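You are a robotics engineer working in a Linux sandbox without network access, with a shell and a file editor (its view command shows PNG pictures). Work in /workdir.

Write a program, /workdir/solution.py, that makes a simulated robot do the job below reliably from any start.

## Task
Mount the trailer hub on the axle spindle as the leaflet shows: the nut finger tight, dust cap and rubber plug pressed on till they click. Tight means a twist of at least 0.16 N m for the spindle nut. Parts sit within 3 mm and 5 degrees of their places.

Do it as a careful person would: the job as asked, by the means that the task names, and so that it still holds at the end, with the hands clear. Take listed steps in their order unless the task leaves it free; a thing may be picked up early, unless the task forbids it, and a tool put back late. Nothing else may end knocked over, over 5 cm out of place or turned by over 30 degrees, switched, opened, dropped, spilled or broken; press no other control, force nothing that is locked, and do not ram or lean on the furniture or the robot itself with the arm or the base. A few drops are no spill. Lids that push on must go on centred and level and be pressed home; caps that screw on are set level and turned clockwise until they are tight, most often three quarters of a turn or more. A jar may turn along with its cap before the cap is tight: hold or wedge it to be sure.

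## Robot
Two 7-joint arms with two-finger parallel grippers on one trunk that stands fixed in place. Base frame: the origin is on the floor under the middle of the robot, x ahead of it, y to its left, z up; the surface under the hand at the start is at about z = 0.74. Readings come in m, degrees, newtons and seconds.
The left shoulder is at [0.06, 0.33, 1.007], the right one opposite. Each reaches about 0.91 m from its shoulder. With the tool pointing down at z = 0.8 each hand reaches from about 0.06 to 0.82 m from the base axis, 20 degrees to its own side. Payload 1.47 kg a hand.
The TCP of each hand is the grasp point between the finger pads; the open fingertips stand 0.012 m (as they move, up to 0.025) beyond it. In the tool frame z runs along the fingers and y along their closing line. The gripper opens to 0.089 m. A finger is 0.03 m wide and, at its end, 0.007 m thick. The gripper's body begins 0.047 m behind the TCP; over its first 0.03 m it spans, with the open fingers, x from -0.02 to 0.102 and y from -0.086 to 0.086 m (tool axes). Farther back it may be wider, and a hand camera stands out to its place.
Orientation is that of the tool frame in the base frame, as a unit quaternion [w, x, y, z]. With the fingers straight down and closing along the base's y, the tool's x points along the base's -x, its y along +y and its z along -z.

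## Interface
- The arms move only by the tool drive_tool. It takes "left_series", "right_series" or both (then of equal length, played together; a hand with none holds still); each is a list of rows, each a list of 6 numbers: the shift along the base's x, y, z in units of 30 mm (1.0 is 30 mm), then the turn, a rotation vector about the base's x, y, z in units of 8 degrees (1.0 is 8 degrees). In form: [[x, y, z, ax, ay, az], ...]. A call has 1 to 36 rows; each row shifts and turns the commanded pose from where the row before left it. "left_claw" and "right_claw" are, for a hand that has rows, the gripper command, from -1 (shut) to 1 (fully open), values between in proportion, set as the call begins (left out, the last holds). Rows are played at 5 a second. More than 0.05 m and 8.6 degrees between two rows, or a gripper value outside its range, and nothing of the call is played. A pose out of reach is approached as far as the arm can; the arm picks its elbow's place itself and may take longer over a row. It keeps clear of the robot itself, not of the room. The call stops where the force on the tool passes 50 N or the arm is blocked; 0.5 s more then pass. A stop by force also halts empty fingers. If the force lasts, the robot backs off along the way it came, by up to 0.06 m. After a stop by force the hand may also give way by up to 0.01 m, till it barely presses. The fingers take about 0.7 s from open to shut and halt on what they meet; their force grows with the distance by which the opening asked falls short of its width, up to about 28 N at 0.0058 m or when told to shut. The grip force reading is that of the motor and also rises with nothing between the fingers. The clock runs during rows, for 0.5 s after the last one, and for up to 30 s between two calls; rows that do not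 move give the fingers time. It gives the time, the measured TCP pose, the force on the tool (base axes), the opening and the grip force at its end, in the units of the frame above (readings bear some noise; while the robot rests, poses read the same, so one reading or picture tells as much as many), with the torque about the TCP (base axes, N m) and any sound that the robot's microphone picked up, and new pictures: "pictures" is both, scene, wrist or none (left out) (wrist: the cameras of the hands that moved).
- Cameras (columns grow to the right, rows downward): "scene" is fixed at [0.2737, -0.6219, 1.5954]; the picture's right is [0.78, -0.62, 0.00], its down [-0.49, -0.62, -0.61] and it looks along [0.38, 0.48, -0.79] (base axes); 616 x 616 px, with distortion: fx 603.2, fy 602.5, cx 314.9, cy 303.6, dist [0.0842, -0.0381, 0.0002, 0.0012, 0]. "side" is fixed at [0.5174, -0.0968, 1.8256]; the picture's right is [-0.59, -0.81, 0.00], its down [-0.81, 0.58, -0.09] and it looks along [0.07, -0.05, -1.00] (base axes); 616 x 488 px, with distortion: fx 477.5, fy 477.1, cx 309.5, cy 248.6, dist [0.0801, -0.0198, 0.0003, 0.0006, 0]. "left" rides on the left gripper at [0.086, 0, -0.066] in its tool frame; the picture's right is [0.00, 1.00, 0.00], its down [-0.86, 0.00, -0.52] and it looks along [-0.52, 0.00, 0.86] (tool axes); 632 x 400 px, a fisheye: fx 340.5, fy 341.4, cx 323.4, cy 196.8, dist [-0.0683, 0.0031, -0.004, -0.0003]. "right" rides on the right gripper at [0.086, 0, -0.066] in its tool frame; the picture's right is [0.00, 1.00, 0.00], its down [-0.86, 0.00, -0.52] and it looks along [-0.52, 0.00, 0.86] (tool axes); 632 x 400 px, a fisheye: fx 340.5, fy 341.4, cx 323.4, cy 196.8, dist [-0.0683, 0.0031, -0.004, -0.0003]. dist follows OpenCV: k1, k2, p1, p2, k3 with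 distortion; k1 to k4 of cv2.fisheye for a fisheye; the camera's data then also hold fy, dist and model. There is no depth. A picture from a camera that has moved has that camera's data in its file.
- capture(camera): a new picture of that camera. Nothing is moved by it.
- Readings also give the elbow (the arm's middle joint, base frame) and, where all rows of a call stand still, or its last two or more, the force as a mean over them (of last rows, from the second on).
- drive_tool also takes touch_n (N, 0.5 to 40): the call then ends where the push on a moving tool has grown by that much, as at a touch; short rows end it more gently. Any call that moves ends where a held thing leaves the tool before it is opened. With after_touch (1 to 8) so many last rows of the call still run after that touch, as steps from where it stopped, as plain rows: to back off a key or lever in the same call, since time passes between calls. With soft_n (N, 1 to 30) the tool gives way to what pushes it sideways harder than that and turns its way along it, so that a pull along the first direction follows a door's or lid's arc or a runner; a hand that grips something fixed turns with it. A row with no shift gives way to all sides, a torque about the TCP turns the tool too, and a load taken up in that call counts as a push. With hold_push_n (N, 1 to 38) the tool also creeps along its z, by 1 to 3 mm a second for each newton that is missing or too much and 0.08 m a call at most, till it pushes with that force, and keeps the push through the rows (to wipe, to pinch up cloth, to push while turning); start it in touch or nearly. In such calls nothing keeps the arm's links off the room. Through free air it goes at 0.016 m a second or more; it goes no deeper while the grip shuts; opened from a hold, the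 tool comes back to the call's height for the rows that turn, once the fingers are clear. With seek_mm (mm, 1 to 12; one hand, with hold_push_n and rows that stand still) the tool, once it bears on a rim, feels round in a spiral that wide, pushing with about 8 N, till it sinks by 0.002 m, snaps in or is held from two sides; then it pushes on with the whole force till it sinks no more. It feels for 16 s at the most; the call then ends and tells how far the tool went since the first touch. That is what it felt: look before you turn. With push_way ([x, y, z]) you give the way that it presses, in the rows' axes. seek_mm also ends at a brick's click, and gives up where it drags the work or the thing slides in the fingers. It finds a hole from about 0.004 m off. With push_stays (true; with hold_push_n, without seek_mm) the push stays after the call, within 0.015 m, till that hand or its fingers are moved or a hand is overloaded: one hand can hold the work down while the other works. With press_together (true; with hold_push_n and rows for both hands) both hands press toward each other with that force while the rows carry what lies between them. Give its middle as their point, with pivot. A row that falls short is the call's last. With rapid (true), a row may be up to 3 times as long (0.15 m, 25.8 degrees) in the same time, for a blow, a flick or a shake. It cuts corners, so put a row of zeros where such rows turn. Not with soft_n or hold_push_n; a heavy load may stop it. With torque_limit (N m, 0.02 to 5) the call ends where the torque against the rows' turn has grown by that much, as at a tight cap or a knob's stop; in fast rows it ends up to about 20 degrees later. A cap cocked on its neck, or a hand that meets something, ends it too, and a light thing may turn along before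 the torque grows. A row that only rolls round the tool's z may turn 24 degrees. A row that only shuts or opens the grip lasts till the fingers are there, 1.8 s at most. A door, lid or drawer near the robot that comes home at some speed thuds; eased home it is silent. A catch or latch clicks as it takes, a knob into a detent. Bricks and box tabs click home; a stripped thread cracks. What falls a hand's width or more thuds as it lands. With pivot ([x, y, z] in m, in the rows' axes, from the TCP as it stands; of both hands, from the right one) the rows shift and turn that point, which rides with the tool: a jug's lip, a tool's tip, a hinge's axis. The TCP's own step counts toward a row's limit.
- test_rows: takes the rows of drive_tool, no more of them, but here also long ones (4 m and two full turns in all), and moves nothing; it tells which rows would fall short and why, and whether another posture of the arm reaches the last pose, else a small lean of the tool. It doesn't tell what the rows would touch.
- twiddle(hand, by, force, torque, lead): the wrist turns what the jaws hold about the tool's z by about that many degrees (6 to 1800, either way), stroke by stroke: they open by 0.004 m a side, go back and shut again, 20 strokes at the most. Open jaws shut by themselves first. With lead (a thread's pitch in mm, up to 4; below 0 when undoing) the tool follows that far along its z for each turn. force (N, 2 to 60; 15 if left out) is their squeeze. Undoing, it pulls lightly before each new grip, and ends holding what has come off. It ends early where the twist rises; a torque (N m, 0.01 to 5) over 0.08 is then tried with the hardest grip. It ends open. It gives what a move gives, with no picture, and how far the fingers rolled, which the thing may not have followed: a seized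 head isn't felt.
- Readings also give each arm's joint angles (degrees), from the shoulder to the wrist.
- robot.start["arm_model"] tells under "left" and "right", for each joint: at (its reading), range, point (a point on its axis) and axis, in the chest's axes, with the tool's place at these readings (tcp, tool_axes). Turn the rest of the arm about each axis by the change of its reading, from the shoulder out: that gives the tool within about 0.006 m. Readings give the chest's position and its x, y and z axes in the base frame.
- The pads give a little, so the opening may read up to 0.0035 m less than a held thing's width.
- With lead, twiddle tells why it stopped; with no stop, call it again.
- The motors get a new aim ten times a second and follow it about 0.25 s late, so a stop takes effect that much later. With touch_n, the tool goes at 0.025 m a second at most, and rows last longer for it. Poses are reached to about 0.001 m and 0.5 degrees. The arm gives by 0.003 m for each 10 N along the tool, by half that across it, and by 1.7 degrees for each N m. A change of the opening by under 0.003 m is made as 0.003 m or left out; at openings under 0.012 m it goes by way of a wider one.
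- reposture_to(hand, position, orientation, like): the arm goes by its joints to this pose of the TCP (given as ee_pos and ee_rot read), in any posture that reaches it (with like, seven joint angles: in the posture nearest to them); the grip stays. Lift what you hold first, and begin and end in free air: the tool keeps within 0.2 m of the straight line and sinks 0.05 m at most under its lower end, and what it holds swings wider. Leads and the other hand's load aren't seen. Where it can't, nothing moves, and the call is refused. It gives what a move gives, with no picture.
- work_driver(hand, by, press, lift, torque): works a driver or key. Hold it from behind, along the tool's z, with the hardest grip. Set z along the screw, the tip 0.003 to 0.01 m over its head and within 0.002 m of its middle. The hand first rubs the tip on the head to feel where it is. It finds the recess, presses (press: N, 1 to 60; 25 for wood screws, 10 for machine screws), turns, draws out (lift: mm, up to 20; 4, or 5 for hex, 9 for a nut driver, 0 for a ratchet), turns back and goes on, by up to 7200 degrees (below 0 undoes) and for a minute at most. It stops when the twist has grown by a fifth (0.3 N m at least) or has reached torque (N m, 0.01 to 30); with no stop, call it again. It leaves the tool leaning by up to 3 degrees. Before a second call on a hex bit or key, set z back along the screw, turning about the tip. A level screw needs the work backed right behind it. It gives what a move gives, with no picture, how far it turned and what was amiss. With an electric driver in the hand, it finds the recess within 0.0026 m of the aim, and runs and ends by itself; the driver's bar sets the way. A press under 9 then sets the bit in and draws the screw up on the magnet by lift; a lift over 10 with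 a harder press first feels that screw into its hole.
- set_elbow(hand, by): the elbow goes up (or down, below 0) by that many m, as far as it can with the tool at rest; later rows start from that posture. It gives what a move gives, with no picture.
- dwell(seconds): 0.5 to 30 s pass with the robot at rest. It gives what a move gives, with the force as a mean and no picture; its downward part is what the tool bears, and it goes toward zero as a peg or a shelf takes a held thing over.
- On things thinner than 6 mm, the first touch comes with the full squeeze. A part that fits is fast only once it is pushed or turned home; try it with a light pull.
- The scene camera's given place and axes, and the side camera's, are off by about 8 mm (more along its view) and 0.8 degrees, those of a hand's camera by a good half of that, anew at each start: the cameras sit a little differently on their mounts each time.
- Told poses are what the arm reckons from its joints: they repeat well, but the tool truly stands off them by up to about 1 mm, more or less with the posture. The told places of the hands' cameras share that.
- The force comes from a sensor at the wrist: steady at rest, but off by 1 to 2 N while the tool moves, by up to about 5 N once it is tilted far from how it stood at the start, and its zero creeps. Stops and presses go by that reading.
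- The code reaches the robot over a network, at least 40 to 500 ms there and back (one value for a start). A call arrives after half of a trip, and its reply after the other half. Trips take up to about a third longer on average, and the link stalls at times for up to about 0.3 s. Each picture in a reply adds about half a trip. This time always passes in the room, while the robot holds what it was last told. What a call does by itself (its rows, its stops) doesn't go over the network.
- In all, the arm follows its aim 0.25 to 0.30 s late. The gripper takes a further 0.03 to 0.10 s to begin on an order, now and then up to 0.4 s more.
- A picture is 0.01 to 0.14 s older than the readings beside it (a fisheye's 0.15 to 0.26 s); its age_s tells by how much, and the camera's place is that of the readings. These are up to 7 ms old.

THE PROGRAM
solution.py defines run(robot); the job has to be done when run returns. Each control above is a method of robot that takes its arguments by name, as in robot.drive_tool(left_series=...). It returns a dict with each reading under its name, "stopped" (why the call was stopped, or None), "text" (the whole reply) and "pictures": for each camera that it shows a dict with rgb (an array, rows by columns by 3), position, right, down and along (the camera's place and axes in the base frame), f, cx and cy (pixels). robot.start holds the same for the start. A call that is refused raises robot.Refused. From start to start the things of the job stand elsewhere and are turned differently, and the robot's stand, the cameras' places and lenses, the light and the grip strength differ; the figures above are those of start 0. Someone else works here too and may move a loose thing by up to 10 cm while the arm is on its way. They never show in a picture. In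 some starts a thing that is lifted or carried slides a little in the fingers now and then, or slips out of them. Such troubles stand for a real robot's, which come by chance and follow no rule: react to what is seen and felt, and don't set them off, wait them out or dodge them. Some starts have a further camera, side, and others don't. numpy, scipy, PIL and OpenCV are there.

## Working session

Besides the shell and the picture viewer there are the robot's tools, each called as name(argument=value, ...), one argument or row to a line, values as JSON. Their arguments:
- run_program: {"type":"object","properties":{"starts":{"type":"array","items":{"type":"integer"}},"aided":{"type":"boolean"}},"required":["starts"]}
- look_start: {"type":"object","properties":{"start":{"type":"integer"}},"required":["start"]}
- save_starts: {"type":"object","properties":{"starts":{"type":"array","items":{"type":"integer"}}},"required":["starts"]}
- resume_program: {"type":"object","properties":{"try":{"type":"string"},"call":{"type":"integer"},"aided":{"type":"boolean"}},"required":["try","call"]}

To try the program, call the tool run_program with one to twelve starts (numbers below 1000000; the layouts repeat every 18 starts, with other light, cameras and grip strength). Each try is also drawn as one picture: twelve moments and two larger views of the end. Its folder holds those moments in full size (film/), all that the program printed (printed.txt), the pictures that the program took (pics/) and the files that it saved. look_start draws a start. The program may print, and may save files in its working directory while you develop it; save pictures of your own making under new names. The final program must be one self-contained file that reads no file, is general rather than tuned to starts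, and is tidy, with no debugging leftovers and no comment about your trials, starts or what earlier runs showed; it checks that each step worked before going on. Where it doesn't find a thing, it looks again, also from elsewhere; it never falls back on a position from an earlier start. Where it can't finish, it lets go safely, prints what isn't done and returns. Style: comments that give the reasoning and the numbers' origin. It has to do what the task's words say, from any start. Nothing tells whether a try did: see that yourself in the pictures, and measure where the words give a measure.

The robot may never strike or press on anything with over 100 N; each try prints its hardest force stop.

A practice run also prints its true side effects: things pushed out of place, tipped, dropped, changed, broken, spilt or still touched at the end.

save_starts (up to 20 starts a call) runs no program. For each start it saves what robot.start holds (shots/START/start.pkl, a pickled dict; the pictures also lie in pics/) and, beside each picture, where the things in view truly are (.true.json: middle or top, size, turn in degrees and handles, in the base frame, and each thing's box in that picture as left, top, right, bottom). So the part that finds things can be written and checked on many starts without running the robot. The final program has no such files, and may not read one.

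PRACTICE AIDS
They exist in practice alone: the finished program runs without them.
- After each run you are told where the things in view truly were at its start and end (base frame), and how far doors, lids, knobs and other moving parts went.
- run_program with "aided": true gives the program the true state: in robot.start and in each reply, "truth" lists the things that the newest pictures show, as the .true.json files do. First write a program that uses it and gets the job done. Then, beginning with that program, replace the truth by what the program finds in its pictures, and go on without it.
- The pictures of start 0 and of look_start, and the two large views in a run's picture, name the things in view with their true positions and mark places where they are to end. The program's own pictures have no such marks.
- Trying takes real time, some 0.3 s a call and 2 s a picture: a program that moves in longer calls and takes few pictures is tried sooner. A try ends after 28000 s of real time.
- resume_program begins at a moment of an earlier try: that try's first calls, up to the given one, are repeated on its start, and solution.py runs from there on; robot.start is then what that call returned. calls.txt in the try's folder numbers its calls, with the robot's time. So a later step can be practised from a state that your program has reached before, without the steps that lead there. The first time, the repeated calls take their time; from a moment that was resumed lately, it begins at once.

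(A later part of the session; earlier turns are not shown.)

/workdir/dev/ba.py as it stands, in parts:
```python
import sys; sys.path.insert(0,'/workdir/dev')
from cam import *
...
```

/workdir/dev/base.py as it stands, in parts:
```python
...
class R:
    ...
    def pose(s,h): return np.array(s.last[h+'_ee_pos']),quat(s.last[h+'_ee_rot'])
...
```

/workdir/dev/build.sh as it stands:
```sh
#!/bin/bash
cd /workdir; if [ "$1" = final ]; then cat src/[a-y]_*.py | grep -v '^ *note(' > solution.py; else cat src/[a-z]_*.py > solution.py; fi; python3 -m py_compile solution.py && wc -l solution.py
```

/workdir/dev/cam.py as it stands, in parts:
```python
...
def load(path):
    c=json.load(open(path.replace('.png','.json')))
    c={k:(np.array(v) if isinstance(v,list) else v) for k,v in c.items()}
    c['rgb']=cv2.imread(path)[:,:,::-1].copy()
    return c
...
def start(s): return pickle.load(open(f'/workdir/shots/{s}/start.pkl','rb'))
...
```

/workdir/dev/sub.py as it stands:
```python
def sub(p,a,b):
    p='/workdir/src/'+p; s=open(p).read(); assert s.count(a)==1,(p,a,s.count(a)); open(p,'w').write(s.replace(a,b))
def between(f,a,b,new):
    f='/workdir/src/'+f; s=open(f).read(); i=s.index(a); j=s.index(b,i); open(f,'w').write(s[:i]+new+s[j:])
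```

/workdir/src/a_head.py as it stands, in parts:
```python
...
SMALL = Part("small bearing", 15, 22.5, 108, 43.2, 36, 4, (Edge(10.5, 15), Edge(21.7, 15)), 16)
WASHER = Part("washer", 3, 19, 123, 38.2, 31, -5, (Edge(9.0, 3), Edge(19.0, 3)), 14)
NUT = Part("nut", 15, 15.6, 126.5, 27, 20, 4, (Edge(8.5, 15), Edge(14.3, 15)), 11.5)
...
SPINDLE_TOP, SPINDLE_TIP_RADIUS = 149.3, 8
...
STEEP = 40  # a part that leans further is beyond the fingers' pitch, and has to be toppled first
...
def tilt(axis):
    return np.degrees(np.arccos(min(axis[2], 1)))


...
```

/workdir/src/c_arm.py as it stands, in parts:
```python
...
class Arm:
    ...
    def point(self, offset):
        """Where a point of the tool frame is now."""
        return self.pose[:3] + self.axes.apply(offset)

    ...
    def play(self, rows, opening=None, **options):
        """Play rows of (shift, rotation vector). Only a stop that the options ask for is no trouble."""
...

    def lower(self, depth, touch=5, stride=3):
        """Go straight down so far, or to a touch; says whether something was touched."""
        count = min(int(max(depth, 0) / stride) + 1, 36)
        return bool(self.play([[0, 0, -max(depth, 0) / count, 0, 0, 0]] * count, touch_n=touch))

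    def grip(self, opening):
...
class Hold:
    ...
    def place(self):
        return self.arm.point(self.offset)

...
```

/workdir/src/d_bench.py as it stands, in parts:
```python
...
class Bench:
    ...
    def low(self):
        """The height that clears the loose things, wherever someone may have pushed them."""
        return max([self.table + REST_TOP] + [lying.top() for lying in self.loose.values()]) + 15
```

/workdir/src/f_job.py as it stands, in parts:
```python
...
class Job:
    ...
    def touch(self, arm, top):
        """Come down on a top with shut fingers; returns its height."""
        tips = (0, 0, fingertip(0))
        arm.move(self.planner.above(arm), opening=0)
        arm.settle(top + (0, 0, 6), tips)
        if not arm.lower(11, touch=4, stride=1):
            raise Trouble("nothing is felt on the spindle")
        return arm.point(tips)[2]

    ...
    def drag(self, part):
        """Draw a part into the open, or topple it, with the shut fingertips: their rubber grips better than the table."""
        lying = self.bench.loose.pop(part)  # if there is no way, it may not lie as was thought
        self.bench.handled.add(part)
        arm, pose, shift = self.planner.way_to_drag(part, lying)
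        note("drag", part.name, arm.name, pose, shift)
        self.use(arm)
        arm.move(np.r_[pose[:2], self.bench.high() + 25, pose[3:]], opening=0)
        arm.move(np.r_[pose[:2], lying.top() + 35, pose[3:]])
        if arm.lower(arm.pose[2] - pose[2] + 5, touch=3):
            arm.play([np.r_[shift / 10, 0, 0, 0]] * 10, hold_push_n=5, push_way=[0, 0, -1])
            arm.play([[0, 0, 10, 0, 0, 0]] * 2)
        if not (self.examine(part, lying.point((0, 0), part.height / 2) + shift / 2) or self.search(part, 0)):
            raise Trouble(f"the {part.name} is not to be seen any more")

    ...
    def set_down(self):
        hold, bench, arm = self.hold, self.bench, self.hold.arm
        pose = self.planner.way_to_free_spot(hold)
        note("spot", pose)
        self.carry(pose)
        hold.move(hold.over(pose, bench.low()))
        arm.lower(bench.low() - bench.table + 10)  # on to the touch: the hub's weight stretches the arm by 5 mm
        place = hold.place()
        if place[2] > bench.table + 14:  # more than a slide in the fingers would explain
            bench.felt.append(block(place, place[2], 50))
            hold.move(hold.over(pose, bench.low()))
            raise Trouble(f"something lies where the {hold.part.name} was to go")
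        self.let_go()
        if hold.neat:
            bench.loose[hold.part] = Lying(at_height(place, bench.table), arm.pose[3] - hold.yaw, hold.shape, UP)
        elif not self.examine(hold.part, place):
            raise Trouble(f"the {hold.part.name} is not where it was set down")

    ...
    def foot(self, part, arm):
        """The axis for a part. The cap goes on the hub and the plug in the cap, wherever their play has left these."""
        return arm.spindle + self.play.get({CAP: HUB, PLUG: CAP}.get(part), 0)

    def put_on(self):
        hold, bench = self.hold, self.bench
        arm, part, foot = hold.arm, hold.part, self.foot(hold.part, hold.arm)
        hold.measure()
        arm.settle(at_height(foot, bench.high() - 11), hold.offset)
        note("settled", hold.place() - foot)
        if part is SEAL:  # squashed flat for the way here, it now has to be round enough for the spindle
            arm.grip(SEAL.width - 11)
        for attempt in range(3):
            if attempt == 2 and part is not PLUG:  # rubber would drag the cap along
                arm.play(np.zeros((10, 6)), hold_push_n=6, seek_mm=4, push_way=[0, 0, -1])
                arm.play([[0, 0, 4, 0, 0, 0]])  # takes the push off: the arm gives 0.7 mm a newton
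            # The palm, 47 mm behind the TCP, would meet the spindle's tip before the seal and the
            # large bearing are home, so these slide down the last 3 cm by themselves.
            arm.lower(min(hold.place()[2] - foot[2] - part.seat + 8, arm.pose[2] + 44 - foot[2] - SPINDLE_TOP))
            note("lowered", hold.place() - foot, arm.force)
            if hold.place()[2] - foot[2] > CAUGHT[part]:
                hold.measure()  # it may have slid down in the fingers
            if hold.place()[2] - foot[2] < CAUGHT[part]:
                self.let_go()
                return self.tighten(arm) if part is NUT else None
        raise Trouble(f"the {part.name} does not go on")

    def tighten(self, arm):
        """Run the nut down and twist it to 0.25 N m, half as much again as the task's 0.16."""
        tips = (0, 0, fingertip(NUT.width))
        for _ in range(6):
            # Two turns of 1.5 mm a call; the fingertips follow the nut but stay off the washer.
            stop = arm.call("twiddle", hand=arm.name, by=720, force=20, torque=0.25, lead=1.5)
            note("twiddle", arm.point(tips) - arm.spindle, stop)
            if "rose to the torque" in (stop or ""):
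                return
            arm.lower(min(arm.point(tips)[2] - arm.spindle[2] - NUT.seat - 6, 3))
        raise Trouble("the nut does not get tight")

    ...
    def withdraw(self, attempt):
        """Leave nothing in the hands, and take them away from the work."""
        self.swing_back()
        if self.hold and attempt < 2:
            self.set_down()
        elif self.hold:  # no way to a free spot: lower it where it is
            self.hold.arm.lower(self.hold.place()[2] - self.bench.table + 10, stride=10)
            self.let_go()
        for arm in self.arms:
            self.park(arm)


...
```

run_program(
  starts=[203,204,205],
  aided=true,
)

```text
start 203: the program ran to its end; ended at 859 s after 362 calls; force stops 0; side effects: none; picture: runs/037_start203/film.png
truly, at the start (base frame, m): grease seal middle [0.445, -0.435, 0.744], turned -138.0 degrees; large bearing middle [0.444, 0.071, 0.748], turned 151.0 degrees; trailer hub middle [0.604, 0.121, 0.778], turned -128.0 degrees; small bearing middle [0.635, -0.234, 0.747], turned -20.0 degrees; thrust washer middle [0.586, -0.355, 0.762], turned -104.0 degrees; nut retainer middle [0.465, -0.539, 0.745], turned 152.0 degrees; spindle nut middle [0.438, 0.31, 0.747], turned 27.0 degrees; dust cap middle [0.439, -0.254, 0.76], turned 34.0 degrees; grease plug middle [0.608, -0.013, 0.746], turned 58.0 degrees; washer rest middle [0.586, -0.355, 0.75], turned -104.0 degrees
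truly, at the end (base frame, m): grease seal middle [0.51, -0.131, 0.789], turned -101.0 degrees; large bearing middle [0.51, -0.13, 0.802], turned 122.0 degrees; trailer hub middle [0.511, -0.131, 0.824], turned 177.0 degrees; small bearing middle [0.51, -0.13, 0.855], turned -9.0 degrees; thrust washer middle [0.51, -0.13, 0.864], turned -82.0 degrees; nut retainer middle [0.51, -0.13, 0.878], turned -158.0 degrees; spindle nut middle [0.51, -0.13, 0.874], turned -15.0 degrees; dust cap middle [0.511, -0.131, 0.877], turned 44.0 degrees; grease plug middle [0.511, -0.131, 0.901], turned 49.0 degrees; washer rest middle [0.586, -0.355, 0.75], turned -104.0 degrees
All parts are mounted.
362 calls; []

start 204: the program ran to its end; ended at 970 s after 422 calls; force stops 0; side effects: none; picture: runs/037_start204/film.png
truly, at the start (base frame, m): grease seal middle [0.573, -0.379, 0.744], turned -168.0 degrees; large bearing middle [0.462, 0.308, 0.748], turned -103.0 degrees; trailer hub middle [0.452, 0.003, 0.778], turned -109.0 degrees; small bearing middle [0.677, -0.34, 0.747], turned 50.0 degrees; thrust washer middle [0.691, -0.168, 0.762], turned -86.0 degrees; nut retainer middle [0.579, -0.264, 0.745], turned -109.0 degrees; spindle nut middle [0.417, 0.133, 0.747], turned 89.0 degrees; dust cap middle [0.497, -0.469, 0.76], turned -39.0 degrees; grease plug middle [0.577, 0.237, 0.746], turned -179.0 degrees
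truly, at the end (base frame, m): grease seal middle [0.61, -0.03, 0.789], turned -139.0 degrees; large bearing middle [0.61, -0.03, 0.802], turned -121.0 degrees; trailer hub middle [0.611, -0.03, 0.824], turned -88.0 degrees; small bearing middle [0.61, -0.03, 0.855], turned 77.0 degrees; thrust washer middle [0.61, -0.03, 0.864], turned -76.0 degrees; nut retainer middle [0.611, -0.029, 0.878], turned -90.0 degrees; spindle nut middle [0.61, -0.03, 0.874], turned 65.0 degrees; dust cap middle [0.611, -0.03, 0.877], turned 11.0 degrees; grease plug middle [0.611, -0.03, 0.901], turned 163.0 degrees
All parts are mounted.
422 calls; ['102 TROUBLE the large bearing is no longer where it was', '159 TROUBLE a part slipped out of the left hand']

start 205: the program ran to its end; ended at 1311 s after 486 calls; force stops 0; side effects: none; picture: runs/037_start205/film.png
truly, at the start (base frame, m): grease seal middle [0.533, -0.299, 0.744], turned -104.0 degrees; large bearing middle [0.544, 0.108, 0.748], turned -17.0 degrees; trailer hub middle [0.692, 0.03, 0.778], turned -128.0 degrees; small bearing middle [0.523, -0.041, 0.747], turned -74.0 degrees; thrust washer middle [0.651, -0.253, 0.762], turned -91.0 degrees; nut retainer middle [0.605, -0.425, 0.745], turned 13.0 degrees; spindle nut middle [0.637, 0.281, 0.747], turned -125.0 degrees; dust cap middle [0.756, -0.252, 0.76], turned -154.0 degrees; grease plug middle [0.654, 0.156, 0.746], turned -7.0 degrees
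truly, at the end (base frame, m): grease seal middle [0.66, -0.08, 0.789], turned -154.0 degrees; large bearing middle [0.66, -0.08, 0.802], turned -31.0 degrees; trailer hub middle [0.66, -0.079, 0.824], turned -179.0 degrees; small bearing middle [0.66, -0.08, 0.855], turned -86.0 degrees; thrust washer middle [0.659, -0.079, 0.864], turned -90.0 degrees; nut retainer middle [0.66, -0.08, 0.878], turned 42.0 degrees; spindle nut middle [0.66, -0.08, 0.874], turned 172.0 degrees; dust cap middle [0.66, -0.079, 0.877], turned -145.0 degrees; grease plug middle [0.66, -0.079, 0.901], turned -17.0 degrees
All parts are mounted.
486 calls; ['132 TROUBLE a part slipped out of the right hand']
```

```bash
cd /workdir && grep -h "twiddle" runs/03[2-7]*/log.txt | grep -v "^ " | sed -E 's/^[0-9]+ twiddle \[[^]]*\] //; s/[0-9.]+/N/g' | cut -c1-120 | sort | uniq -c | sort -rn | head; for s in 203 204; do echo; grep -nE "twiddle" runs/036_start$s/calls.txt | tr '\n' ';'; echo;  grep -nE "twiddle" runs/037_start$s/calls.txt | tr '\n' ';'; done; echo; grep -E "twiddle" runs/037_start203/log.txt | cut -c1-330
```

```text
     21 None
      9 the twist at the wrist rose to the torque asked for

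230:230 517.4 s twiddle;232:232 570.4 s twiddle;234:234 626.2 s twiddle;236:236 650.5 s twiddle;
234:234 521.1 s twiddle;236:236 573.0 s twiddle;238:238 632.3 s twiddle;
233:233 494.4 s twiddle;235:235 546.5 s twiddle;237:237 605.8 s twiddle;
289:289 630.8 s twiddle;291:291 683.1 s twiddle;293:293 742.7 s twiddle;
234 twiddle [ -0.02  -0.12 136.54] None
236 twiddle [ -0.04   0.1  130.95] None
238 twiddle [ -0.03  -0.06 127.35] the twist at the wrist rose to the torque asked for
```

```bash
cd /workdir && cat > solution.py <<'E'
def run(robot):
    s = robot.start
    print(s.get("stopped"), s["right_ee_pos"], s["left_ee_pos"], s["right_contact_force"], s["left_contact_force"])
    print([l for l in s["text"].split("\n") if not l.startswith(("left_", "right_", "chest"))])
E
```

```text
(no output)
```

resume_program(
  try="036_start203",
  call=236,
)

```text
start 203: the program ran to its end; ended at 651 s after 0 calls; force stops 1, the hardest at 50 N; side effects: none; picture: runs/038_start203/film.png
truly, at the start (base frame, m): grease seal middle [0.445, -0.435, 0.744], turned -138.0 degrees; large bearing middle [0.444, 0.071, 0.748], turned 151.0 degrees; trailer hub middle [0.604, 0.121, 0.778], turned -128.0 degrees; small bearing middle [0.635, -0.234, 0.747], turned -20.0 degrees; thrust washer middle [0.586, -0.355, 0.762], turned -104.0 degrees; nut retainer middle [0.465, -0.539, 0.745], turned 152.0 degrees; spindle nut middle [0.438, 0.31, 0.747], turned 27.0 degrees; dust cap middle [0.439, -0.254, 0.76], turned 34.0 degrees; grease plug middle [0.608, -0.013, 0.746], turned 58.0 degrees; washer rest middle [0.586, -0.355, 0.75], turned -104.0 degrees
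truly, at the end (base frame, m): grease seal middle [0.51, -0.131, 0.789], turned -104.0 degrees; large bearing middle [0.51, -0.13, 0.802], turned 110.0 degrees; trailer hub middle [0.51, -0.131, 0.824], turned 178.0 degrees; small bearing middle [0.51, -0.13, 0.855], turned -10.0 degrees; thrust washer middle [0.51, -0.131, 0.864], turned -117.0 degrees; nut retainer middle [0.465, -0.539, 0.745], turned 152.0 degrees; spindle nut middle [0.51, -0.13, 0.873], turned -170.0 degrees; dust cap middle [0.439, -0.254, 0.76], turned 34.0 degrees; grease plug middle [0.608, -0.013, 0.746], turned 58.0 degrees; washer rest middle [0.586, -0.355, 0.75], turned -104.0 degrees; leaflet middle [0.835, -0.225, 0.873], turned -106.0 degrees
the twist at the wrist rose to the torque asked for [0.3397, -0.4398, 1.0397] [0.5107, -0.1293, 0.8915] [0.1, -0.2, 0.1] [0.5, -0.1, 0.4]
['time_s: 650.5', 'stops so far: 1, the hardest at 50 N', 'fingers rolled: 83.0', 'strokes: 3', 'stopped: the twist at the wrist rose to the torque asked for']
```

resume_program(
  try="036_start204",
  call=238,
)

```text
start 204: the program ran to its end; ended at 608 s after 0 calls; force stops 1, the hardest at 50 N; side effects: none; picture: runs/039_start204/film.png
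truly, at the start (base frame, m): grease seal middle [0.573, -0.379, 0.744], turned -168.0 degrees; large bearing middle [0.462, 0.308, 0.748], turned -103.0 degrees; trailer hub middle [0.452, 0.003, 0.778], turned -109.0 degrees; small bearing middle [0.677, -0.34, 0.747], turned 50.0 degrees; thrust washer middle [0.691, -0.168, 0.762], turned -86.0 degrees; nut retainer middle [0.579, -0.264, 0.745], turned -109.0 degrees; spindle nut middle [0.417, 0.133, 0.747], turned 89.0 degrees; dust cap middle [0.497, -0.469, 0.76], turned -39.0 degrees; grease plug middle [0.577, 0.237, 0.746], turned -179.0 degrees
truly, at the end (base frame, m): grease seal middle [0.611, -0.03, 0.789], turned -131.0 degrees; large bearing middle [0.61, -0.03, 0.802], turned -136.0 degrees; trailer hub middle [0.611, -0.029, 0.824], turned -88.0 degrees; small bearing middle [0.61, -0.03, 0.855], turned 76.0 degrees; thrust washer middle [0.61, -0.03, 0.864], turned -77.0 degrees; nut retainer middle [0.579, -0.264, 0.745], turned -109.0 degrees; spindle nut middle [0.61, -0.03, 0.874], turned 65.0 degrees; dust cap middle [0.497, -0.469, 0.76], turned -39.0 degrees; grease plug middle [0.577, 0.237, 0.746], turned -179.0 degrees; washer rest middle [0.691, -0.168, 0.75], turned -86.0 degrees; leaflet middle [0.854, -0.022, 0.873], turned -93.0 degrees
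None [0.6099, -0.0304, 0.9285] [0.339, 0.4405, 1.0404] [-0.7, 0.2, 0.1] [0.0, 0.2, -0.4]
['time_s: 607.5', "right joints allow a turn about the tool's z of: [190.0, -190.0]", 'stops so far: 1, the hardest at 50 N']
```

```bash
cd /workdir && dev/build.sh final
```

```text
1624 solution.py
```

```bash
cd /workdir && cat > /tmp/t.py <<'E'
import pickle
def L(r):
    x=[l.split() for l in open(f'runs/{r}/calls.txt')]; t=[0]+[float(a[1]) for a in x]
    return [(a[0],a[3][0],round(t[i+1]-t[i],1)) for i,a in enumerate(x)]
a,b=L('036_start203'),L('037_start203')
C=pickle.load(open('runs/037_start203/calls.pkl','rb'))
print(' '.join(f'{n}{k}{d}' for n,k,d in a[66:236]))
print(' '.join(f'{n}{k}{d}'+('*'+C[int(n)-1][2][2] if 'touch_n' in C[int(n)-1][3] else '') for n,k,d in b[66:238]))
E
python3 /tmp/t.py
```

```text
67d3.9 68c0.2 69d1.9 70d3.8 71c0.2 72d2.3 73c0.2 74d1.2 75d1.0 76d1.0 77d0.9 78d2.7 79d0.9 80d1.6 81d2.5 82d1.5 83d3.8 84d2.2 85d2.4 86d0.9 87d1.0 88d1.0 89d1.0 90d1.4 91d5.8 92d1.4 93d2.4 94d3.5 95c0.2 96d6.2 97c0.1 98d3.9 99c0.2 100d2.2 101c0.2 102d1.2 103d1.0 104d1.0 105d0.9 106d2.4 107d1.9 108d2.4 109d2.6 110d2.2 111d2.4 112c0.2 113d1.3 114d0.9 115d1.0 116d1.0 117d5.9 118d1.4 119d2.4 120d3.6 121c0.2 122d6.3 123c0.2 124d5.7 125r2.2 126d3.4 127c0.2 128d2.0 129c0.2 130d1.6 131d1.0 132d1.0 133d1.0 134d0.9 135d3.4 136d1.4 137d3.6 138d2.8 139d5.2 140d4.0 141d4.7 142c0.2 143d1.5 144d1.0 145d1.0 146d0.9 147d8.1 148d2.3 149d2.2 150d2.8 151c0.2 152d6.1 153c0.2 154d5.3 155d3.2 156c0.2 157d2.4 158c0.2 159d1.2 160d0.9 161d1.0 162d1.0 163d2.0 164d2.1 165d2.0 166d2.0 167d2.6 168d2.5 169c0.2 170d1.3 171d1.0 172d1.0 173d0.9 174d3.6 175d1.4 176d2.0 177d3.5 178c0.2 179d6.3 180c0.2 181d5.2 182c0.2 183d2.3 184c0.2 185d1.2 186d1.0 187d1.0 188d1.0 189d1.8 190d1.9 191d2.1 192d2.6 193d2.6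 194d2.8 195c0.2 196d1.2 197d1.0 198d1.0 199d1.0 200d2.8 201d1.3 202d2.0 203d3.6 204c0.3 205d6.1 206c0.2 207d5.4 208d2.2 209c0.2 210d2.2 211c0.1 212d1.6 213d0.9 214d1.0 215d1.0 216d1.0 217d2.0 218d1.9 219d2.0 220d4.8 221d2.6 222d2.6 223c0.2 224d1.2 225d1.0 226d1.0 227d0.9 228d2.6 229d1.3 230t50.3 231d1.2 232t51.8 233d1.0 234t54.8 235d1.0 236t23.3
67d3.8 68c0.1 69d1.9 70d5.9 71c0.2 72d2.3 73c0.3 74d1.1 75d1.0 76d1.0 77d1.0 78d2.5*lower 79d1.0 80d1.6 81d2.4 82d1.5 83d3.8 84d2.2 85d2.2 86d1.0 87d0.9 88d1.0 89d1.0 90d1.6 91d5.8*lower 92d1.6 93d2.3 94d3.6 95c0.2 96d6.1 97c0.2 98d3.8 99c0.2 100d2.2 101c0.2 102d1.2 103d1.0 104d1.0 105d1.0 106d2.3*lower 107d1.6 108d2.4 109d2.5 110d2.2 111d2.3 112c0.3 113d1.3 114d1.0 115d1.0 116d0.9 117d5.8*lower 118d1.4 119d2.4 120d3.5 121c0.3 122d6.1 123c0.2 124d5.5 125r2.2 126d3.4 127c0.2 128d2.0 129c0.2 130d1.6 131d1.0 132d1.0 133d1.0 134d1.0 135d3.4*lower 136d1.4 137d3.6 138d2.8 139d5.1 140d4.0 141d4.8 142c0.2 143d1.5 144d0.9 145d1.0 146d1.0 147d7.7*lower 148c0.2 149d2.3*lower 150d2.2 151d2.2 152d3.1 153c0.2 154d6.3 155c0.2 156d5.5 157d3.2 158c0.2 159d2.3 160c0.2 161d1.2 162d0.9 163d1.0 164d1.0 165d2.0*lower 166d1.9 167d2.1 168d1.9 169d2.6 170d2.6 171c0.2 172d1.3 173d1.0 174d0.9 175d1.0 176d3.6*lower 177d1.4 178d2.0 179d3.6 180c0.3 181d6.3 182c0.2 183d4.9 184c0.2 185d2.2 186c0.2 187d1.1 188d1.0 189d1.0 190d1.0 191d1.8*lower 192d1.9 193d2.1 194d2.5 195d2.6 196d2.8 197c0.2 198d1.2 199d1.0 200d1.0 201d1.0 202d2.9*lower 203d1.4 204d2.0 205d3.5 206c0.3 207d6.1 208c0.2 209d5.5 210d2.2 211c0.1 212d2.2 213c0.2 214d1.5 215d1.1 216d1.0 217d0.9 218d1.0 219d2.0*lower 220d2.2 221d2.0 222d4.9 223d2.6 224d2.6 225c0.2 226d1.1 227d1.1 228d1.0 229d0.9 230d1.7*lower 231c0.1 232d2.2*lower 233d1.4 234t51.6 235d1.2*lower 236t50.7 237d1.0*lower 238t58.3
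```

```bash
cd /workdir && cat > solution.py <<'E'
def show(s):
    print(s["left_ee_pos"], s["left_contact_force"], [l[:60] for l in s["text"].split("\n") if not l.startswith(("left_", "right_", "chest"))])
def run(robot):
    show(robot.start)
E
```

```text
(no output)
```

resume_program(
  try="036_start203",
  call=229,
)

```text
start 203: the program ran to its end; ended at 467 s after 0 calls; force stops 1, the hardest at 50 N; side effects: none; picture: runs/040_start203/film.png
truly, at the start (base frame, m): grease seal middle [0.445, -0.435, 0.744], turned -138.0 degrees; large bearing middle [0.444, 0.071, 0.748], turned 151.0 degrees; trailer hub middle [0.604, 0.121, 0.778], turned -128.0 degrees; small bearing middle [0.635, -0.234, 0.747], turned -20.0 degrees; thrust washer middle [0.586, -0.355, 0.762], turned -104.0 degrees; nut retainer middle [0.465, -0.539, 0.745], turned 152.0 degrees; spindle nut middle [0.438, 0.31, 0.747], turned 27.0 degrees; dust cap middle [0.439, -0.254, 0.76], turned 34.0 degrees; grease plug middle [0.608, -0.013, 0.746], turned 58.0 degrees; washer rest middle [0.586, -0.355, 0.75], turned -104.0 degrees
truly, at the end (base frame, m): grease seal middle [0.51, -0.131, 0.789], turned -104.0 degrees; large bearing middle [0.51, -0.13, 0.802], turned 110.0 degrees; trailer hub middle [0.51, -0.131, 0.824], turned 178.0 degrees; small bearing middle [0.51, -0.13, 0.855], turned -10.0 degrees; thrust washer middle [0.51, -0.13, 0.864], turned -80.0 degrees; nut retainer middle [0.465, -0.539, 0.745], turned 152.0 degrees; spindle nut middle [0.51, -0.13, 0.883], turned -20.0 degrees; dust cap middle [0.439, -0.254, 0.76], turned 34.0 degrees; grease plug middle [0.608, -0.013, 0.746], turned 58.0 degrees; washer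 rest middle [0.586, -0.355, 0.75], turned -104.0 degrees; leaflet middle [0.835, -0.225, 0.873], turned -106.0 degrees
[0.5111, -0.1305, 0.9041] [0.3, -0.1, 0.4] ['time_s: 467.1', "left joints allow a turn about the tool's z of: [190.0, -190", 'stops so far: 1, the hardest at 50 N']
```

```bash
cd /workdir && dev/build.sh final; grep -h "stops so far" -l runs/0*/calls.pkl | tr '\n' ' '
```

```text
1624 solution.py
runs/016_start129/calls.pkl runs/021_start135/calls.pkl runs/022_start142/calls.pkl runs/034_start145/calls.pkl 
```

```bash
cd /workdir && cat > /tmp/t.py <<'E'
import pickle,numpy as np
for r in '016_start129 021_start135 022_start142 034_start145'.split():
    C=pickle.load(open(f'runs/{r}/calls.pkl','rb'))
    for n,nm,who,kw,x in C:
        if 'stops so far' in x.get('text',''):
            h='left' if 'left_series' in kw or kw.get('hand')=='left' else 'right'
            print(r,n,nm,who,{k:v for k,v in kw.items() if 'series' not in k},x[h+'_ee_pos'],x[h+'_contact_force'],x['stopped']); break
E
python3 /tmp/t.py | cut -c1-420
```

```text
016_start129 379 drive_tool ['play', 'press', 'mount', 'run', 'run'] {} [0.6104, 0.0172, 0.9343] [0.0, -0.1, 0.6] stopped in row 2 (right hand): the arm was blocked (hand on something outside); the commanded pose is now the measured one
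021_start135 80 drive_tool ['call', 'play', 'grip', 'take', 'pick'] {'right_claw': 0.01237345331833506} [0.3086, -0.3289, 0.7629] [-1.1, 0.8, 4.6] stopped in row 1 (right hand): the force on the tool passed its limit at 50 N (the readings are from after the stop); the commanded pose is now the measured one
022_start142 107 drive_tool ['call', 'play', 'move', 'set_down', '_exp'] {} [0.4997, 0.0116, 0.7849] [-0.2, -0.7, 0.5] stopped in row 3 (left hand): the force on the tool passed its limit at 50 N (the readings are from after the stop); the commanded pose is now the measured one
034_start145 131 drive_tool ['call', 'play', 'move', 'move', 'carry'] {} [0.6086, -0.0852, 0.7802] [0.0, 0.2, 0.0] stopped in row 3 (right hand): the force on the tool passed its limit at 50 N (the readings are from after the stop); the commanded pose is now the measured one
```

```bash
cd /workdir && cat > solution.py <<'E'
def show(s):
    print(s["left_ee_pos"], s["left_contact_force"], s["right_ee_pos"], [l[:200] for l in s["text"].split("\n") if not l.startswith(("left_", "right_", "chest"))])
def run(robot):
    show(robot.start)
E
```

```text
(no output)
```

resume_program(
  try="036_start203",
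  call=147,
)

```text
start 203: the program ran to its end; ended at 317 s after 0 calls; force stops 0; side effects: hb hub is still touched; picture: runs/041_start203/film.png
truly, at the start (base frame, m): grease seal middle [0.445, -0.435, 0.744], turned -138.0 degrees; large bearing middle [0.444, 0.071, 0.748], turned 151.0 degrees; trailer hub middle [0.604, 0.121, 0.778], turned -128.0 degrees; small bearing middle [0.635, -0.234, 0.747], turned -20.0 degrees; thrust washer middle [0.586, -0.355, 0.762], turned -104.0 degrees; nut retainer middle [0.465, -0.539, 0.745], turned 152.0 degrees; spindle nut middle [0.438, 0.31, 0.747], turned 27.0 degrees; dust cap middle [0.439, -0.254, 0.76], turned 34.0 degrees; grease plug middle [0.608, -0.013, 0.746], turned 58.0 degrees; washer rest middle [0.586, -0.355, 0.75], turned -104.0 degrees
truly, at the end (base frame, m): grease seal middle [0.51, -0.131, 0.789], turned -104.0 degrees; large bearing middle [0.51, -0.13, 0.802], turned 110.0 degrees; trailer hub middle [0.51, -0.131, 0.824], turned 178.0 degrees; small bearing middle [0.635, -0.234, 0.747], turned -20.0 degrees; thrust washer middle [0.586, -0.355, 0.762], turned -104.0 degrees; nut retainer middle [0.465, -0.539, 0.745], turned 152.0 degrees; spindle nut middle [0.438, 0.31, 0.747], turned 27.0 degrees; dust cap middle [0.439, -0.254, 0.76], turned 34.0 degrees; grease plug middle [0.608, -0.013, 0.746], turned 58.0 degrees; washer rest middle [0.586, -0.355, 0.75], turned -104.0 degrees; leaflet middle [0.835, -0.225, 0.873], turned -106.0 degrees
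[0.5101, -0.1309, 0.8553] [0.3, -0.4, -12.9] [0.3401, -0.4392, 1.0391] ['time_s: 316.8', "left joints allow a turn about the tool's z of: [170.0, -210.0]", "stopped in row 36 (left hand): the force on the tool changed by as much as was asked; the commanded pose now lies on the row's line, as far along as the tool got"]
```

```bash
cd /workdir && dev/build.sh final; sed -n '/^14[0-9] /p;/^15[0-4] /p;/^   14[0-9] /p' runs/037_start203/log.txt | cut -c1-250
```

```text
1624 solution.py
142 held hub 54.00 25.30 [-0.46  0.24 -0.01] 0.57 err [-1.7 -0.5  0.4] t1
146 settled [ -0.55   0.37 152.73]
147 lowered [-0.67  0.47 50.63] [  0.2  -0.1 -15.7]
148 held hub 54.00 25.00 [1.89 0.03 0.  ] 0.47 err [ 0.2 -0.2 -0.1] t1
149 lowered [ 0.54 -2.28 46.14] [  0.4  -0.5 -13.6]
```

```bash
cd /workdir && cp runs/041_start203/solution.py solution.py
```

```text
(no output)
```

resume_program(
  try="036_start203",
  call=200,
)

```text
start 203: the program ran to its end; ended at 414 s after 0 calls; force stops 1, the hardest at 50 N; side effects: hb washer is still touched; picture: runs/042_start203/film.png
truly, at the start (base frame, m): grease seal middle [0.445, -0.435, 0.744], turned -138.0 degrees; large bearing middle [0.444, 0.071, 0.748], turned 151.0 degrees; trailer hub middle [0.604, 0.121, 0.778], turned -128.0 degrees; small bearing middle [0.635, -0.234, 0.747], turned -20.0 degrees; thrust washer middle [0.586, -0.355, 0.762], turned -104.0 degrees; nut retainer middle [0.465, -0.539, 0.745], turned 152.0 degrees; spindle nut middle [0.438, 0.31, 0.747], turned 27.0 degrees; dust cap middle [0.439, -0.254, 0.76], turned 34.0 degrees; grease plug middle [0.608, -0.013, 0.746], turned 58.0 degrees; washer rest middle [0.586, -0.355, 0.75], turned -104.0 degrees
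truly, at the end (base frame, m): trailer hub middle [0.51, -0.131, 0.824], turned 178.0 degrees; small bearing middle [0.51, -0.13, 0.855], turned -10.0 degrees; thrust washer middle [0.51, -0.13, 0.87], turned -78.0 degrees; nut retainer middle [0.465, -0.539, 0.745], turned 152.0 degrees; spindle nut middle [0.438, 0.31, 0.747], turned 27.0 degrees; dust cap middle [0.439, -0.254, 0.76], turned 34.0 degrees; grease plug middle [0.608, -0.013, 0.746], turned 58.0 degrees; washer rest middle [0.586, -0.355, 0.75], turned -104.0 degrees; leaflet middle [0.835, -0.225, 0.873], turned -106.0 degrees
[0.3403, 0.4393, 1.0392] [0.2, 0.0, 0.1] [0.5109, -0.1297, 0.8879] ['time_s: 413.9', "right joints allow a turn about the tool's z of: [180.0, -180.0]", 'stops so far: 1, the hardest at 50 N', 'stopped in row 11 (right hand): the force on the tool passed its limit at 50 N (the readings are from after the stop); the commanded pose is now the measured one']
```

```bash
cd /workdir && dev/build.sh final; sed -n '/^1[6-9][0-9] /p;/^2[0-3][0-9] /p' runs/037_start203/log.txt | grep -E "lowered|settled" | cut -c1-150
```

```text
1624 solution.py
175 settled [ -0.8    0.38 152.62]
176 lowered [  0.06   0.29 118.22] [ 0.1 -0.3  0.1]
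201 settled [ -0.3    0.07 153.03]
202 lowered [  0.09   0.31 128.33] [ 0.5 -0.1  0.7]
229 settled [  0.15  -0.03 152.62]
230 lowered [  0.1   -0.2  147.52] [ 0.   0.  -0.5]
232 lowered [  0.02  -0.02 135.02] [0.1 0.2 0.3]
```

```bash
cd /workdir && cat > solution.py <<'E'
def run(robot):
    z0 = robot.start["right_ee_pos"][2]
    for stride, k in ((3, 3), (1.5, 3), (1, 2)):
        for i in range(k):
            n = min(int(38 / stride) + 1, 36)
            r = robot.drive_tool(right_series=[[0, 0, -38 / n / 30, 0, 0, 0]] * n, touch_n=5)
            print(stride, r["right_ee_pos"], r["right_contact_force"], (r["stopped"] or "")[:75])
            d = (z0 - 0.0007 * i - r["right_ee_pos"][2]) / 0.03
            robot.drive_tool(right_series=[[0, 0, d / 4, 0, 0, 0]] * 4)
E
```

```text
(no output)
```

resume_program(
  try="036_start203",
  call=199,
)

```text
start 203: the program ran to its end; ended at 457 s after 16 calls; force stops 4, the hardest at 50 N; side effects: hb washer is still touched; picture: runs/043_start203/film.png
truly, at the start (base frame, m): grease seal middle [0.445, -0.435, 0.744], turned -138.0 degrees; large bearing middle [0.444, 0.071, 0.748], turned 151.0 degrees; trailer hub middle [0.604, 0.121, 0.778], turned -128.0 degrees; small bearing middle [0.635, -0.234, 0.747], turned -20.0 degrees; thrust washer middle [0.586, -0.355, 0.762], turned -104.0 degrees; nut retainer middle [0.465, -0.539, 0.745], turned 152.0 degrees; spindle nut middle [0.438, 0.31, 0.747], turned 27.0 degrees; dust cap middle [0.439, -0.254, 0.76], turned 34.0 degrees; grease plug middle [0.608, -0.013, 0.746], turned 58.0 degrees; washer rest middle [0.586, -0.355, 0.75], turned -104.0 degrees
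truly, at the end (base frame, m): trailer hub middle [0.51, -0.131, 0.824], turned 178.0 degrees; small bearing middle [0.51, -0.13, 0.855], turned -10.0 degrees; thrust washer middle [0.51, -0.131, 0.893], turned -84.0 degrees; nut retainer middle [0.465, -0.539, 0.745], turned 152.0 degrees; spindle nut middle [0.438, 0.31, 0.747], turned 27.0 degrees; dust cap middle [0.439, -0.254, 0.76], turned 34.0 degrees; grease plug middle [0.608, -0.013, 0.746], turned 58.0 degrees; washer rest middle [0.586, -0.355, 0.75], turned -104.0 degrees; leaflet middle [0.835, -0.225, 0.873], turned -106.0 degrees
3 [0.5109, -0.1296, 0.8881] [0.2, -0.1, 0.0] stopped in row 11 (right hand): the force on the tool passed its limit at 5
3 [0.5112, -0.1306, 0.8875] [0.2, 0.0, -0.1] stopped in row 11 (right hand): the force on the tool passed its limit at 5
3 [0.5114, -0.1298, 0.8875] [-1.6, 0.3, 5.4] stopped in row 12 (right hand): the force on the tool passed its limit at 5
1.5 [0.5118, -0.1299, 0.8877] [0.4, 0.1, 0.3] stopped in row 18 (right hand): the force on the tool passed its limit at 5
1.5 [0.5122, -0.13, 0.8879] [-1.0, -0.7, 4.1] stopped in row 20 (right hand): the force on the tool changed by as much as
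1.5 [0.5124, -0.1302, 0.8878] [-0.5, -0.4, 1.3] stopped in row 20 (right hand): the force on the tool changed by as much as
1 [0.5125, -0.13, 0.8876] [0.3, 0.9, 0.7] stopped in row 25 (right hand): the force on the tool changed by as much as
1 [0.5126, -0.1298, 0.8882] [0.5, -0.1, 0.7] stopped in row 25 (right hand): the force on the tool changed by as much as
```

```bash
cd /workdir && dev/build.sh final
```

```text
1624 solution.py
```

```bash
cd /workdir && cat > /tmp/e.py <<'E'
import sys; sys.path.insert(0,'/workdir/dev')
from sub import *
A,J='c_arm.py','f_job.py'
sub(A,'''    def lower(self, depth, touch=5, stride=3):
        """Go straight down so far, or to a touch; says whether something was touched."""
        count = min(int(max(depth, 0) / stride) + 1, 36)
        return bool(self.play([[0, 0, -max(depth, 0) / count, 0, 0, 0]] * count, touch_n=touch))
''','''    def lower(self, depth, slow=0, touch=5):
        """Go straight down so far, or to a touch; says whether something was touched.

        The last `slow` mm go at 1 mm a row: at 3, the stiff fingertips would knock with 50 N.
        """
        for way, stride in ((depth - slow, 3), (min(depth, slow), 1)):
            count = min(int(way / stride) + 1, 36)
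            if way > 0 and self.play([[0, 0, -way / count, 0, 0, 0]] * count, touch_n=touch):
                return True
        return False
''')
sub(J,"arm.lower(11, touch=4, stride=1)","arm.lower(11, slow=11, touch=4)")
sub(J,"arm.lower(arm.pose[2] - pose[2] + 5, touch=3)","arm.lower(arm.pose[2] - pose[2] + 5, slow=14 * (tilt(lying.axis) < STEEP), touch=3)")
sub(J,'''        arm.lower(bench.low() - bench.table + 10)  # on to the touch: the hub's weight stretches the arm by 5 mm
''','''        # On to the touch, as the hub's weight stretches the arm by 5 mm. Fingertips may stand out below the part.
        arm.lower(bench.low() - bench.table + 10, slow=18 * (hold.bite < 1))
''')
sub(J,'''            # The palm, 47 mm behind the TCP, would meet the spindle's tip before the seal and the
            # large bearing are home, so these slide down the last 3 cm by themselves.
            arm.lower(min(hold.place()[2] - foot[2] - part.seat + 8, arm.pose[2] + 44 - foot[2] - SPINDLE_TOP))
''','''            # The palm, 47 mm behind the TCP, would meet the spindle's tip before the seal and the large
            # bearing are home, and the fingertips do meet the hub before the small bearing and the
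            # washer are. So these four slide down the rest of the way by themselves.
            depth = min(hold.place()[2] - foot[2] - part.seat + 8, arm.pose[2] + 44 - foot[2] - SPINDLE_TOP)
            arm.lower(depth, slow=24 * (part in (SMALL, WASHER)))
''')
sub(J,"arm.lower(min(arm.point(tips)[2] - arm.spindle[2] - NUT.seat - 6, 3))","arm.play([[0, 0, max(arm.spindle[2] + NUT.seat + 6 - arm.point(tips)[2], -3), 0, 0, 0]])")
sub(J,"self.hold.arm.lower(self.hold.place()[2] - self.bench.table + 10, stride=10)","self.hold.arm.lower(self.hold.place()[2] - self.bench.table + 10, slow=18)")
E
python3 /tmp/e.py && dev/build.sh && cat dev/exp_drop2.py >> solution.py; grep -n "stops so far" src/z_dev.py | cut -c1-80
```

```text
1710 solution.py
30:            extra = [l for l in extra if "joints allow" not in l and "as much
```

run_program(
  starts=[137,139,147,149],
  aided=true,
)

```text
start 137: the program ran to its end; ended at 2151 s after 901 calls; force stops 0; side effects: none; picture: runs/044_start137/film.png
truly, at the start (base frame, m): grease seal middle [0.693, -0.182, 0.744], turned -16.0 degrees; large bearing middle [0.566, 0.352, 0.748], turned -165.0 degrees; trailer hub middle [0.477, 0.201, 0.778], turned 90.0 degrees; small bearing middle [0.614, -0.349, 0.747], turned 132.0 degrees; thrust washer middle [0.537, -0.157, 0.762], turned -85.0 degrees; nut retainer middle [0.615, -0.091, 0.745], turned -84.0 degrees; spindle nut middle [0.521, -0.072, 0.747], turned 166.0 degrees; dust cap middle [0.408, -0.184, 0.76], turned 117.0 degrees; grease plug middle [0.497, 0.085, 0.746], turned -134.0 degrees
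truly, at the end (base frame, m): grease seal middle [0.611, 0.02, 0.789], turned 19.0 degrees; large bearing middle [0.61, 0.02, 0.802], turned 164.0 degrees; trailer hub middle [0.611, 0.02, 0.824], turned 93.0 degrees; small bearing middle [0.61, 0.02, 0.855], turned -49.0 degrees; thrust washer middle [0.59, -0.022, 0.751], turned 50.0 degrees; nut retainer middle [0.609, -0.11, 0.745], turned -85.0 degrees; spindle nut middle [0.521, -0.072, 0.747], turned 166.0 degrees; dust cap middle [0.408, -0.184, 0.76], turned 117.0 degrees; grease plug middle [0.497, 0.085, 0.746], turned -134.0 degrees
Not done, as the washer is not seen on the spindle. Still to be mounted: washer, nut, nut retainer, dust cap, rubber plug
901 calls; ['170 TROUBLE x', '267 TROUBLE x', '334 TROUBLE x', '434 TROUBLE the washer is not in the hand', '531 TROUBLE the washer is not in the hand', '621 TROUBLE the washer is not seen on the spindle']

start 139: the program ran to its end; ended at 2720 s after 1067 calls; force stops 0; side effects: hb nut on the floor; picture: runs/044_start139/film.png
truly, at the start (base frame, m): grease seal middle [0.345, 0.077, 0.744], turned -35.0 degrees; large bearing middle [0.602, 0.161, 0.748], turned -25.0 degrees; trailer hub middle [0.443, 0.222, 0.778], turned 101.0 degrees; small bearing middle [0.366, -0.405, 0.747], turned -5.0 degrees; thrust washer middle [0.626, -0.165, 0.762], turned -95.0 degrees; nut retainer middle [0.404, -0.219, 0.745], turned 5.0 degrees; spindle nut middle [0.318, 0.164, 0.747], turned -63.0 degrees; dust cap middle [0.356, -0.048, 0.76], turned -67.0 degrees; grease plug middle [0.45, 0.362, 0.746], turned -14.0 degrees
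truly, at the end (base frame, m): grease seal middle [0.51, 0.02, 0.789], turned -21.0 degrees; large bearing middle [0.51, 0.02, 0.802], turned -35.0 degrees; trailer hub middle [0.51, 0.02, 0.824], turned 94.0 degrees; small bearing middle [0.51, 0.02, 0.855], turned -138.0 degrees; thrust washer middle [0.511, 0.02, 0.864], turned 12.0 degrees; nut retainer middle [0.404, -0.219, 0.745], turned 5.0 degrees; spindle nut middle [1.004, 0.673, 0.007], turned -118.0 degrees; dust cap middle [0.356, -0.048, 0.76], turned -67.0 degrees; grease plug middle [0.45, 0.362, 0.746], turned -14.0 degrees
Not done, as the nut is not seen on the spindle. Still to be mounted: nut, nut retainer, dust cap, rubber plug
1067 calls; ['165 TROUBLE a part slipped out of the right hand', '208 TROUBLE x', '292 TROUBLE x', '348 TROUBLE x', '521 TROUBLE x', '615 TROUBLE the nut is not seen on the spindle']

start 147: the program ran to its end; ended at 2617 s after 1025 calls; force stops 0; side effects: none; picture: runs/044_start147/film.png
truly, at the start (base frame, m): grease seal middle [0.456, -0.304, 0.744], turned 75.0 degrees; large bearing middle [0.732, 0.247, 0.748], turned 119.0 degrees; trailer hub middle [0.526, 0.159, 0.778], turned 96.0 degrees; small bearing middle [0.539, -0.085, 0.747], turned 103.0 degrees; thrust washer middle [0.526, -0.204, 0.762], turned -68.0 degrees; nut retainer middle [0.708, -0.165, 0.745], turned 6.0 degrees; spindle nut middle [0.678, 0.166, 0.747], turned -101.0 degrees; dust cap middle [0.589, -0.337, 0.76], turned 125.0 degrees; grease plug middle [0.554, 0.314, 0.746], turned 105.0 degrees; washer rest middle [0.526, -0.204, 0.75], turned -68.0 degrees
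truly, at the end (base frame, m): grease seal middle [0.61, 0.02, 0.789], turned 112.0 degrees; large bearing middle [0.61, 0.02, 0.802], turned 98.0 degrees; trailer hub middle [0.61, 0.021, 0.824], turned 93.0 degrees; small bearing middle [0.61, 0.02, 0.855], turned 105.0 degrees; thrust washer middle [0.604, -0.026, 0.829], turned 4.0 degrees; nut retainer middle [0.708, -0.165, 0.745], turned 6.0 degrees; spindle nut middle [0.678, 0.166, 0.747], turned -101.0 degrees; dust cap middle [0.589, -0.337, 0.76], turned 125.0 degrees; grease plug middle [0.554, 0.314, 0.746], turned 105.0 degrees; washer rest middle [0.526, -0.204, 0.75], turned -68.0 degrees
Not done, as no hand can get at the washer. Still to be mounted: washer, nut, nut retainer, dust cap, rubber plug
1025 calls; ['171 TROUBLE x', '258 TROUBLE the small bearing is not seen on the spindle', '373 TROUBLE x', '473 TROUBLE x', '595 TROUBLE x', '679 TROUBLE no hand can get at the washer']

start 149: the program ran to its end; ended at 2000 s after 960 calls; force stops 0; side effects: none; picture: runs/044_start149/film.png
truly, at the start (base frame, m): grease seal middle [0.445, -0.435, 0.744], turned -138.0 degrees; large bearing middle [0.444, 0.071, 0.748], turned 151.0 degrees; trailer hub middle [0.604, 0.121, 0.778], turned -128.0 degrees; small bearing middle [0.635, -0.234, 0.747], turned -20.0 degrees; thrust washer middle [0.586, -0.355, 0.762], turned -104.0 degrees; nut retainer middle [0.465, -0.539, 0.745], turned 152.0 degrees; spindle nut middle [0.438, 0.31, 0.747], turned 27.0 degrees; dust cap middle [0.439, -0.254, 0.76], turned 34.0 degrees; grease plug middle [0.608, -0.013, 0.746], turned 58.0 degrees; washer rest middle [0.586, -0.355, 0.75], turned -104.0 degrees
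truly, at the end (base frame, m): grease seal middle [0.51, -0.13, 0.789], turned -173.0 degrees; trailer hub middle [0.51, -0.13, 0.824], turned 177.0 degrees; small bearing middle [0.51, -0.13, 0.855], turned -166.0 degrees; thrust washer middle [0.511, -0.13, 0.864], turned 162.0 degrees; nut retainer middle [0.511, -0.129, 0.877], turned -5.0 degrees; spindle nut middle [0.51, -0.13, 0.873], turned -170.0 degrees; dust cap middle [0.51, -0.13, 0.877], turned 34.0 degrees; grease plug middle [0.51, -0.13, 0.901], turned -119.0 degrees; washer rest middle [0.586, -0.355, 0.75], turned -104.0 degrees
All parts are mounted.
960 calls; ['73 TROUBLE the grease seal is no longer where it was', '194 TROUBLE x', '269 TROUBLE x', '361 TROUBLE x', '403 TROUBLE x', '496 TROUBLE x']
```

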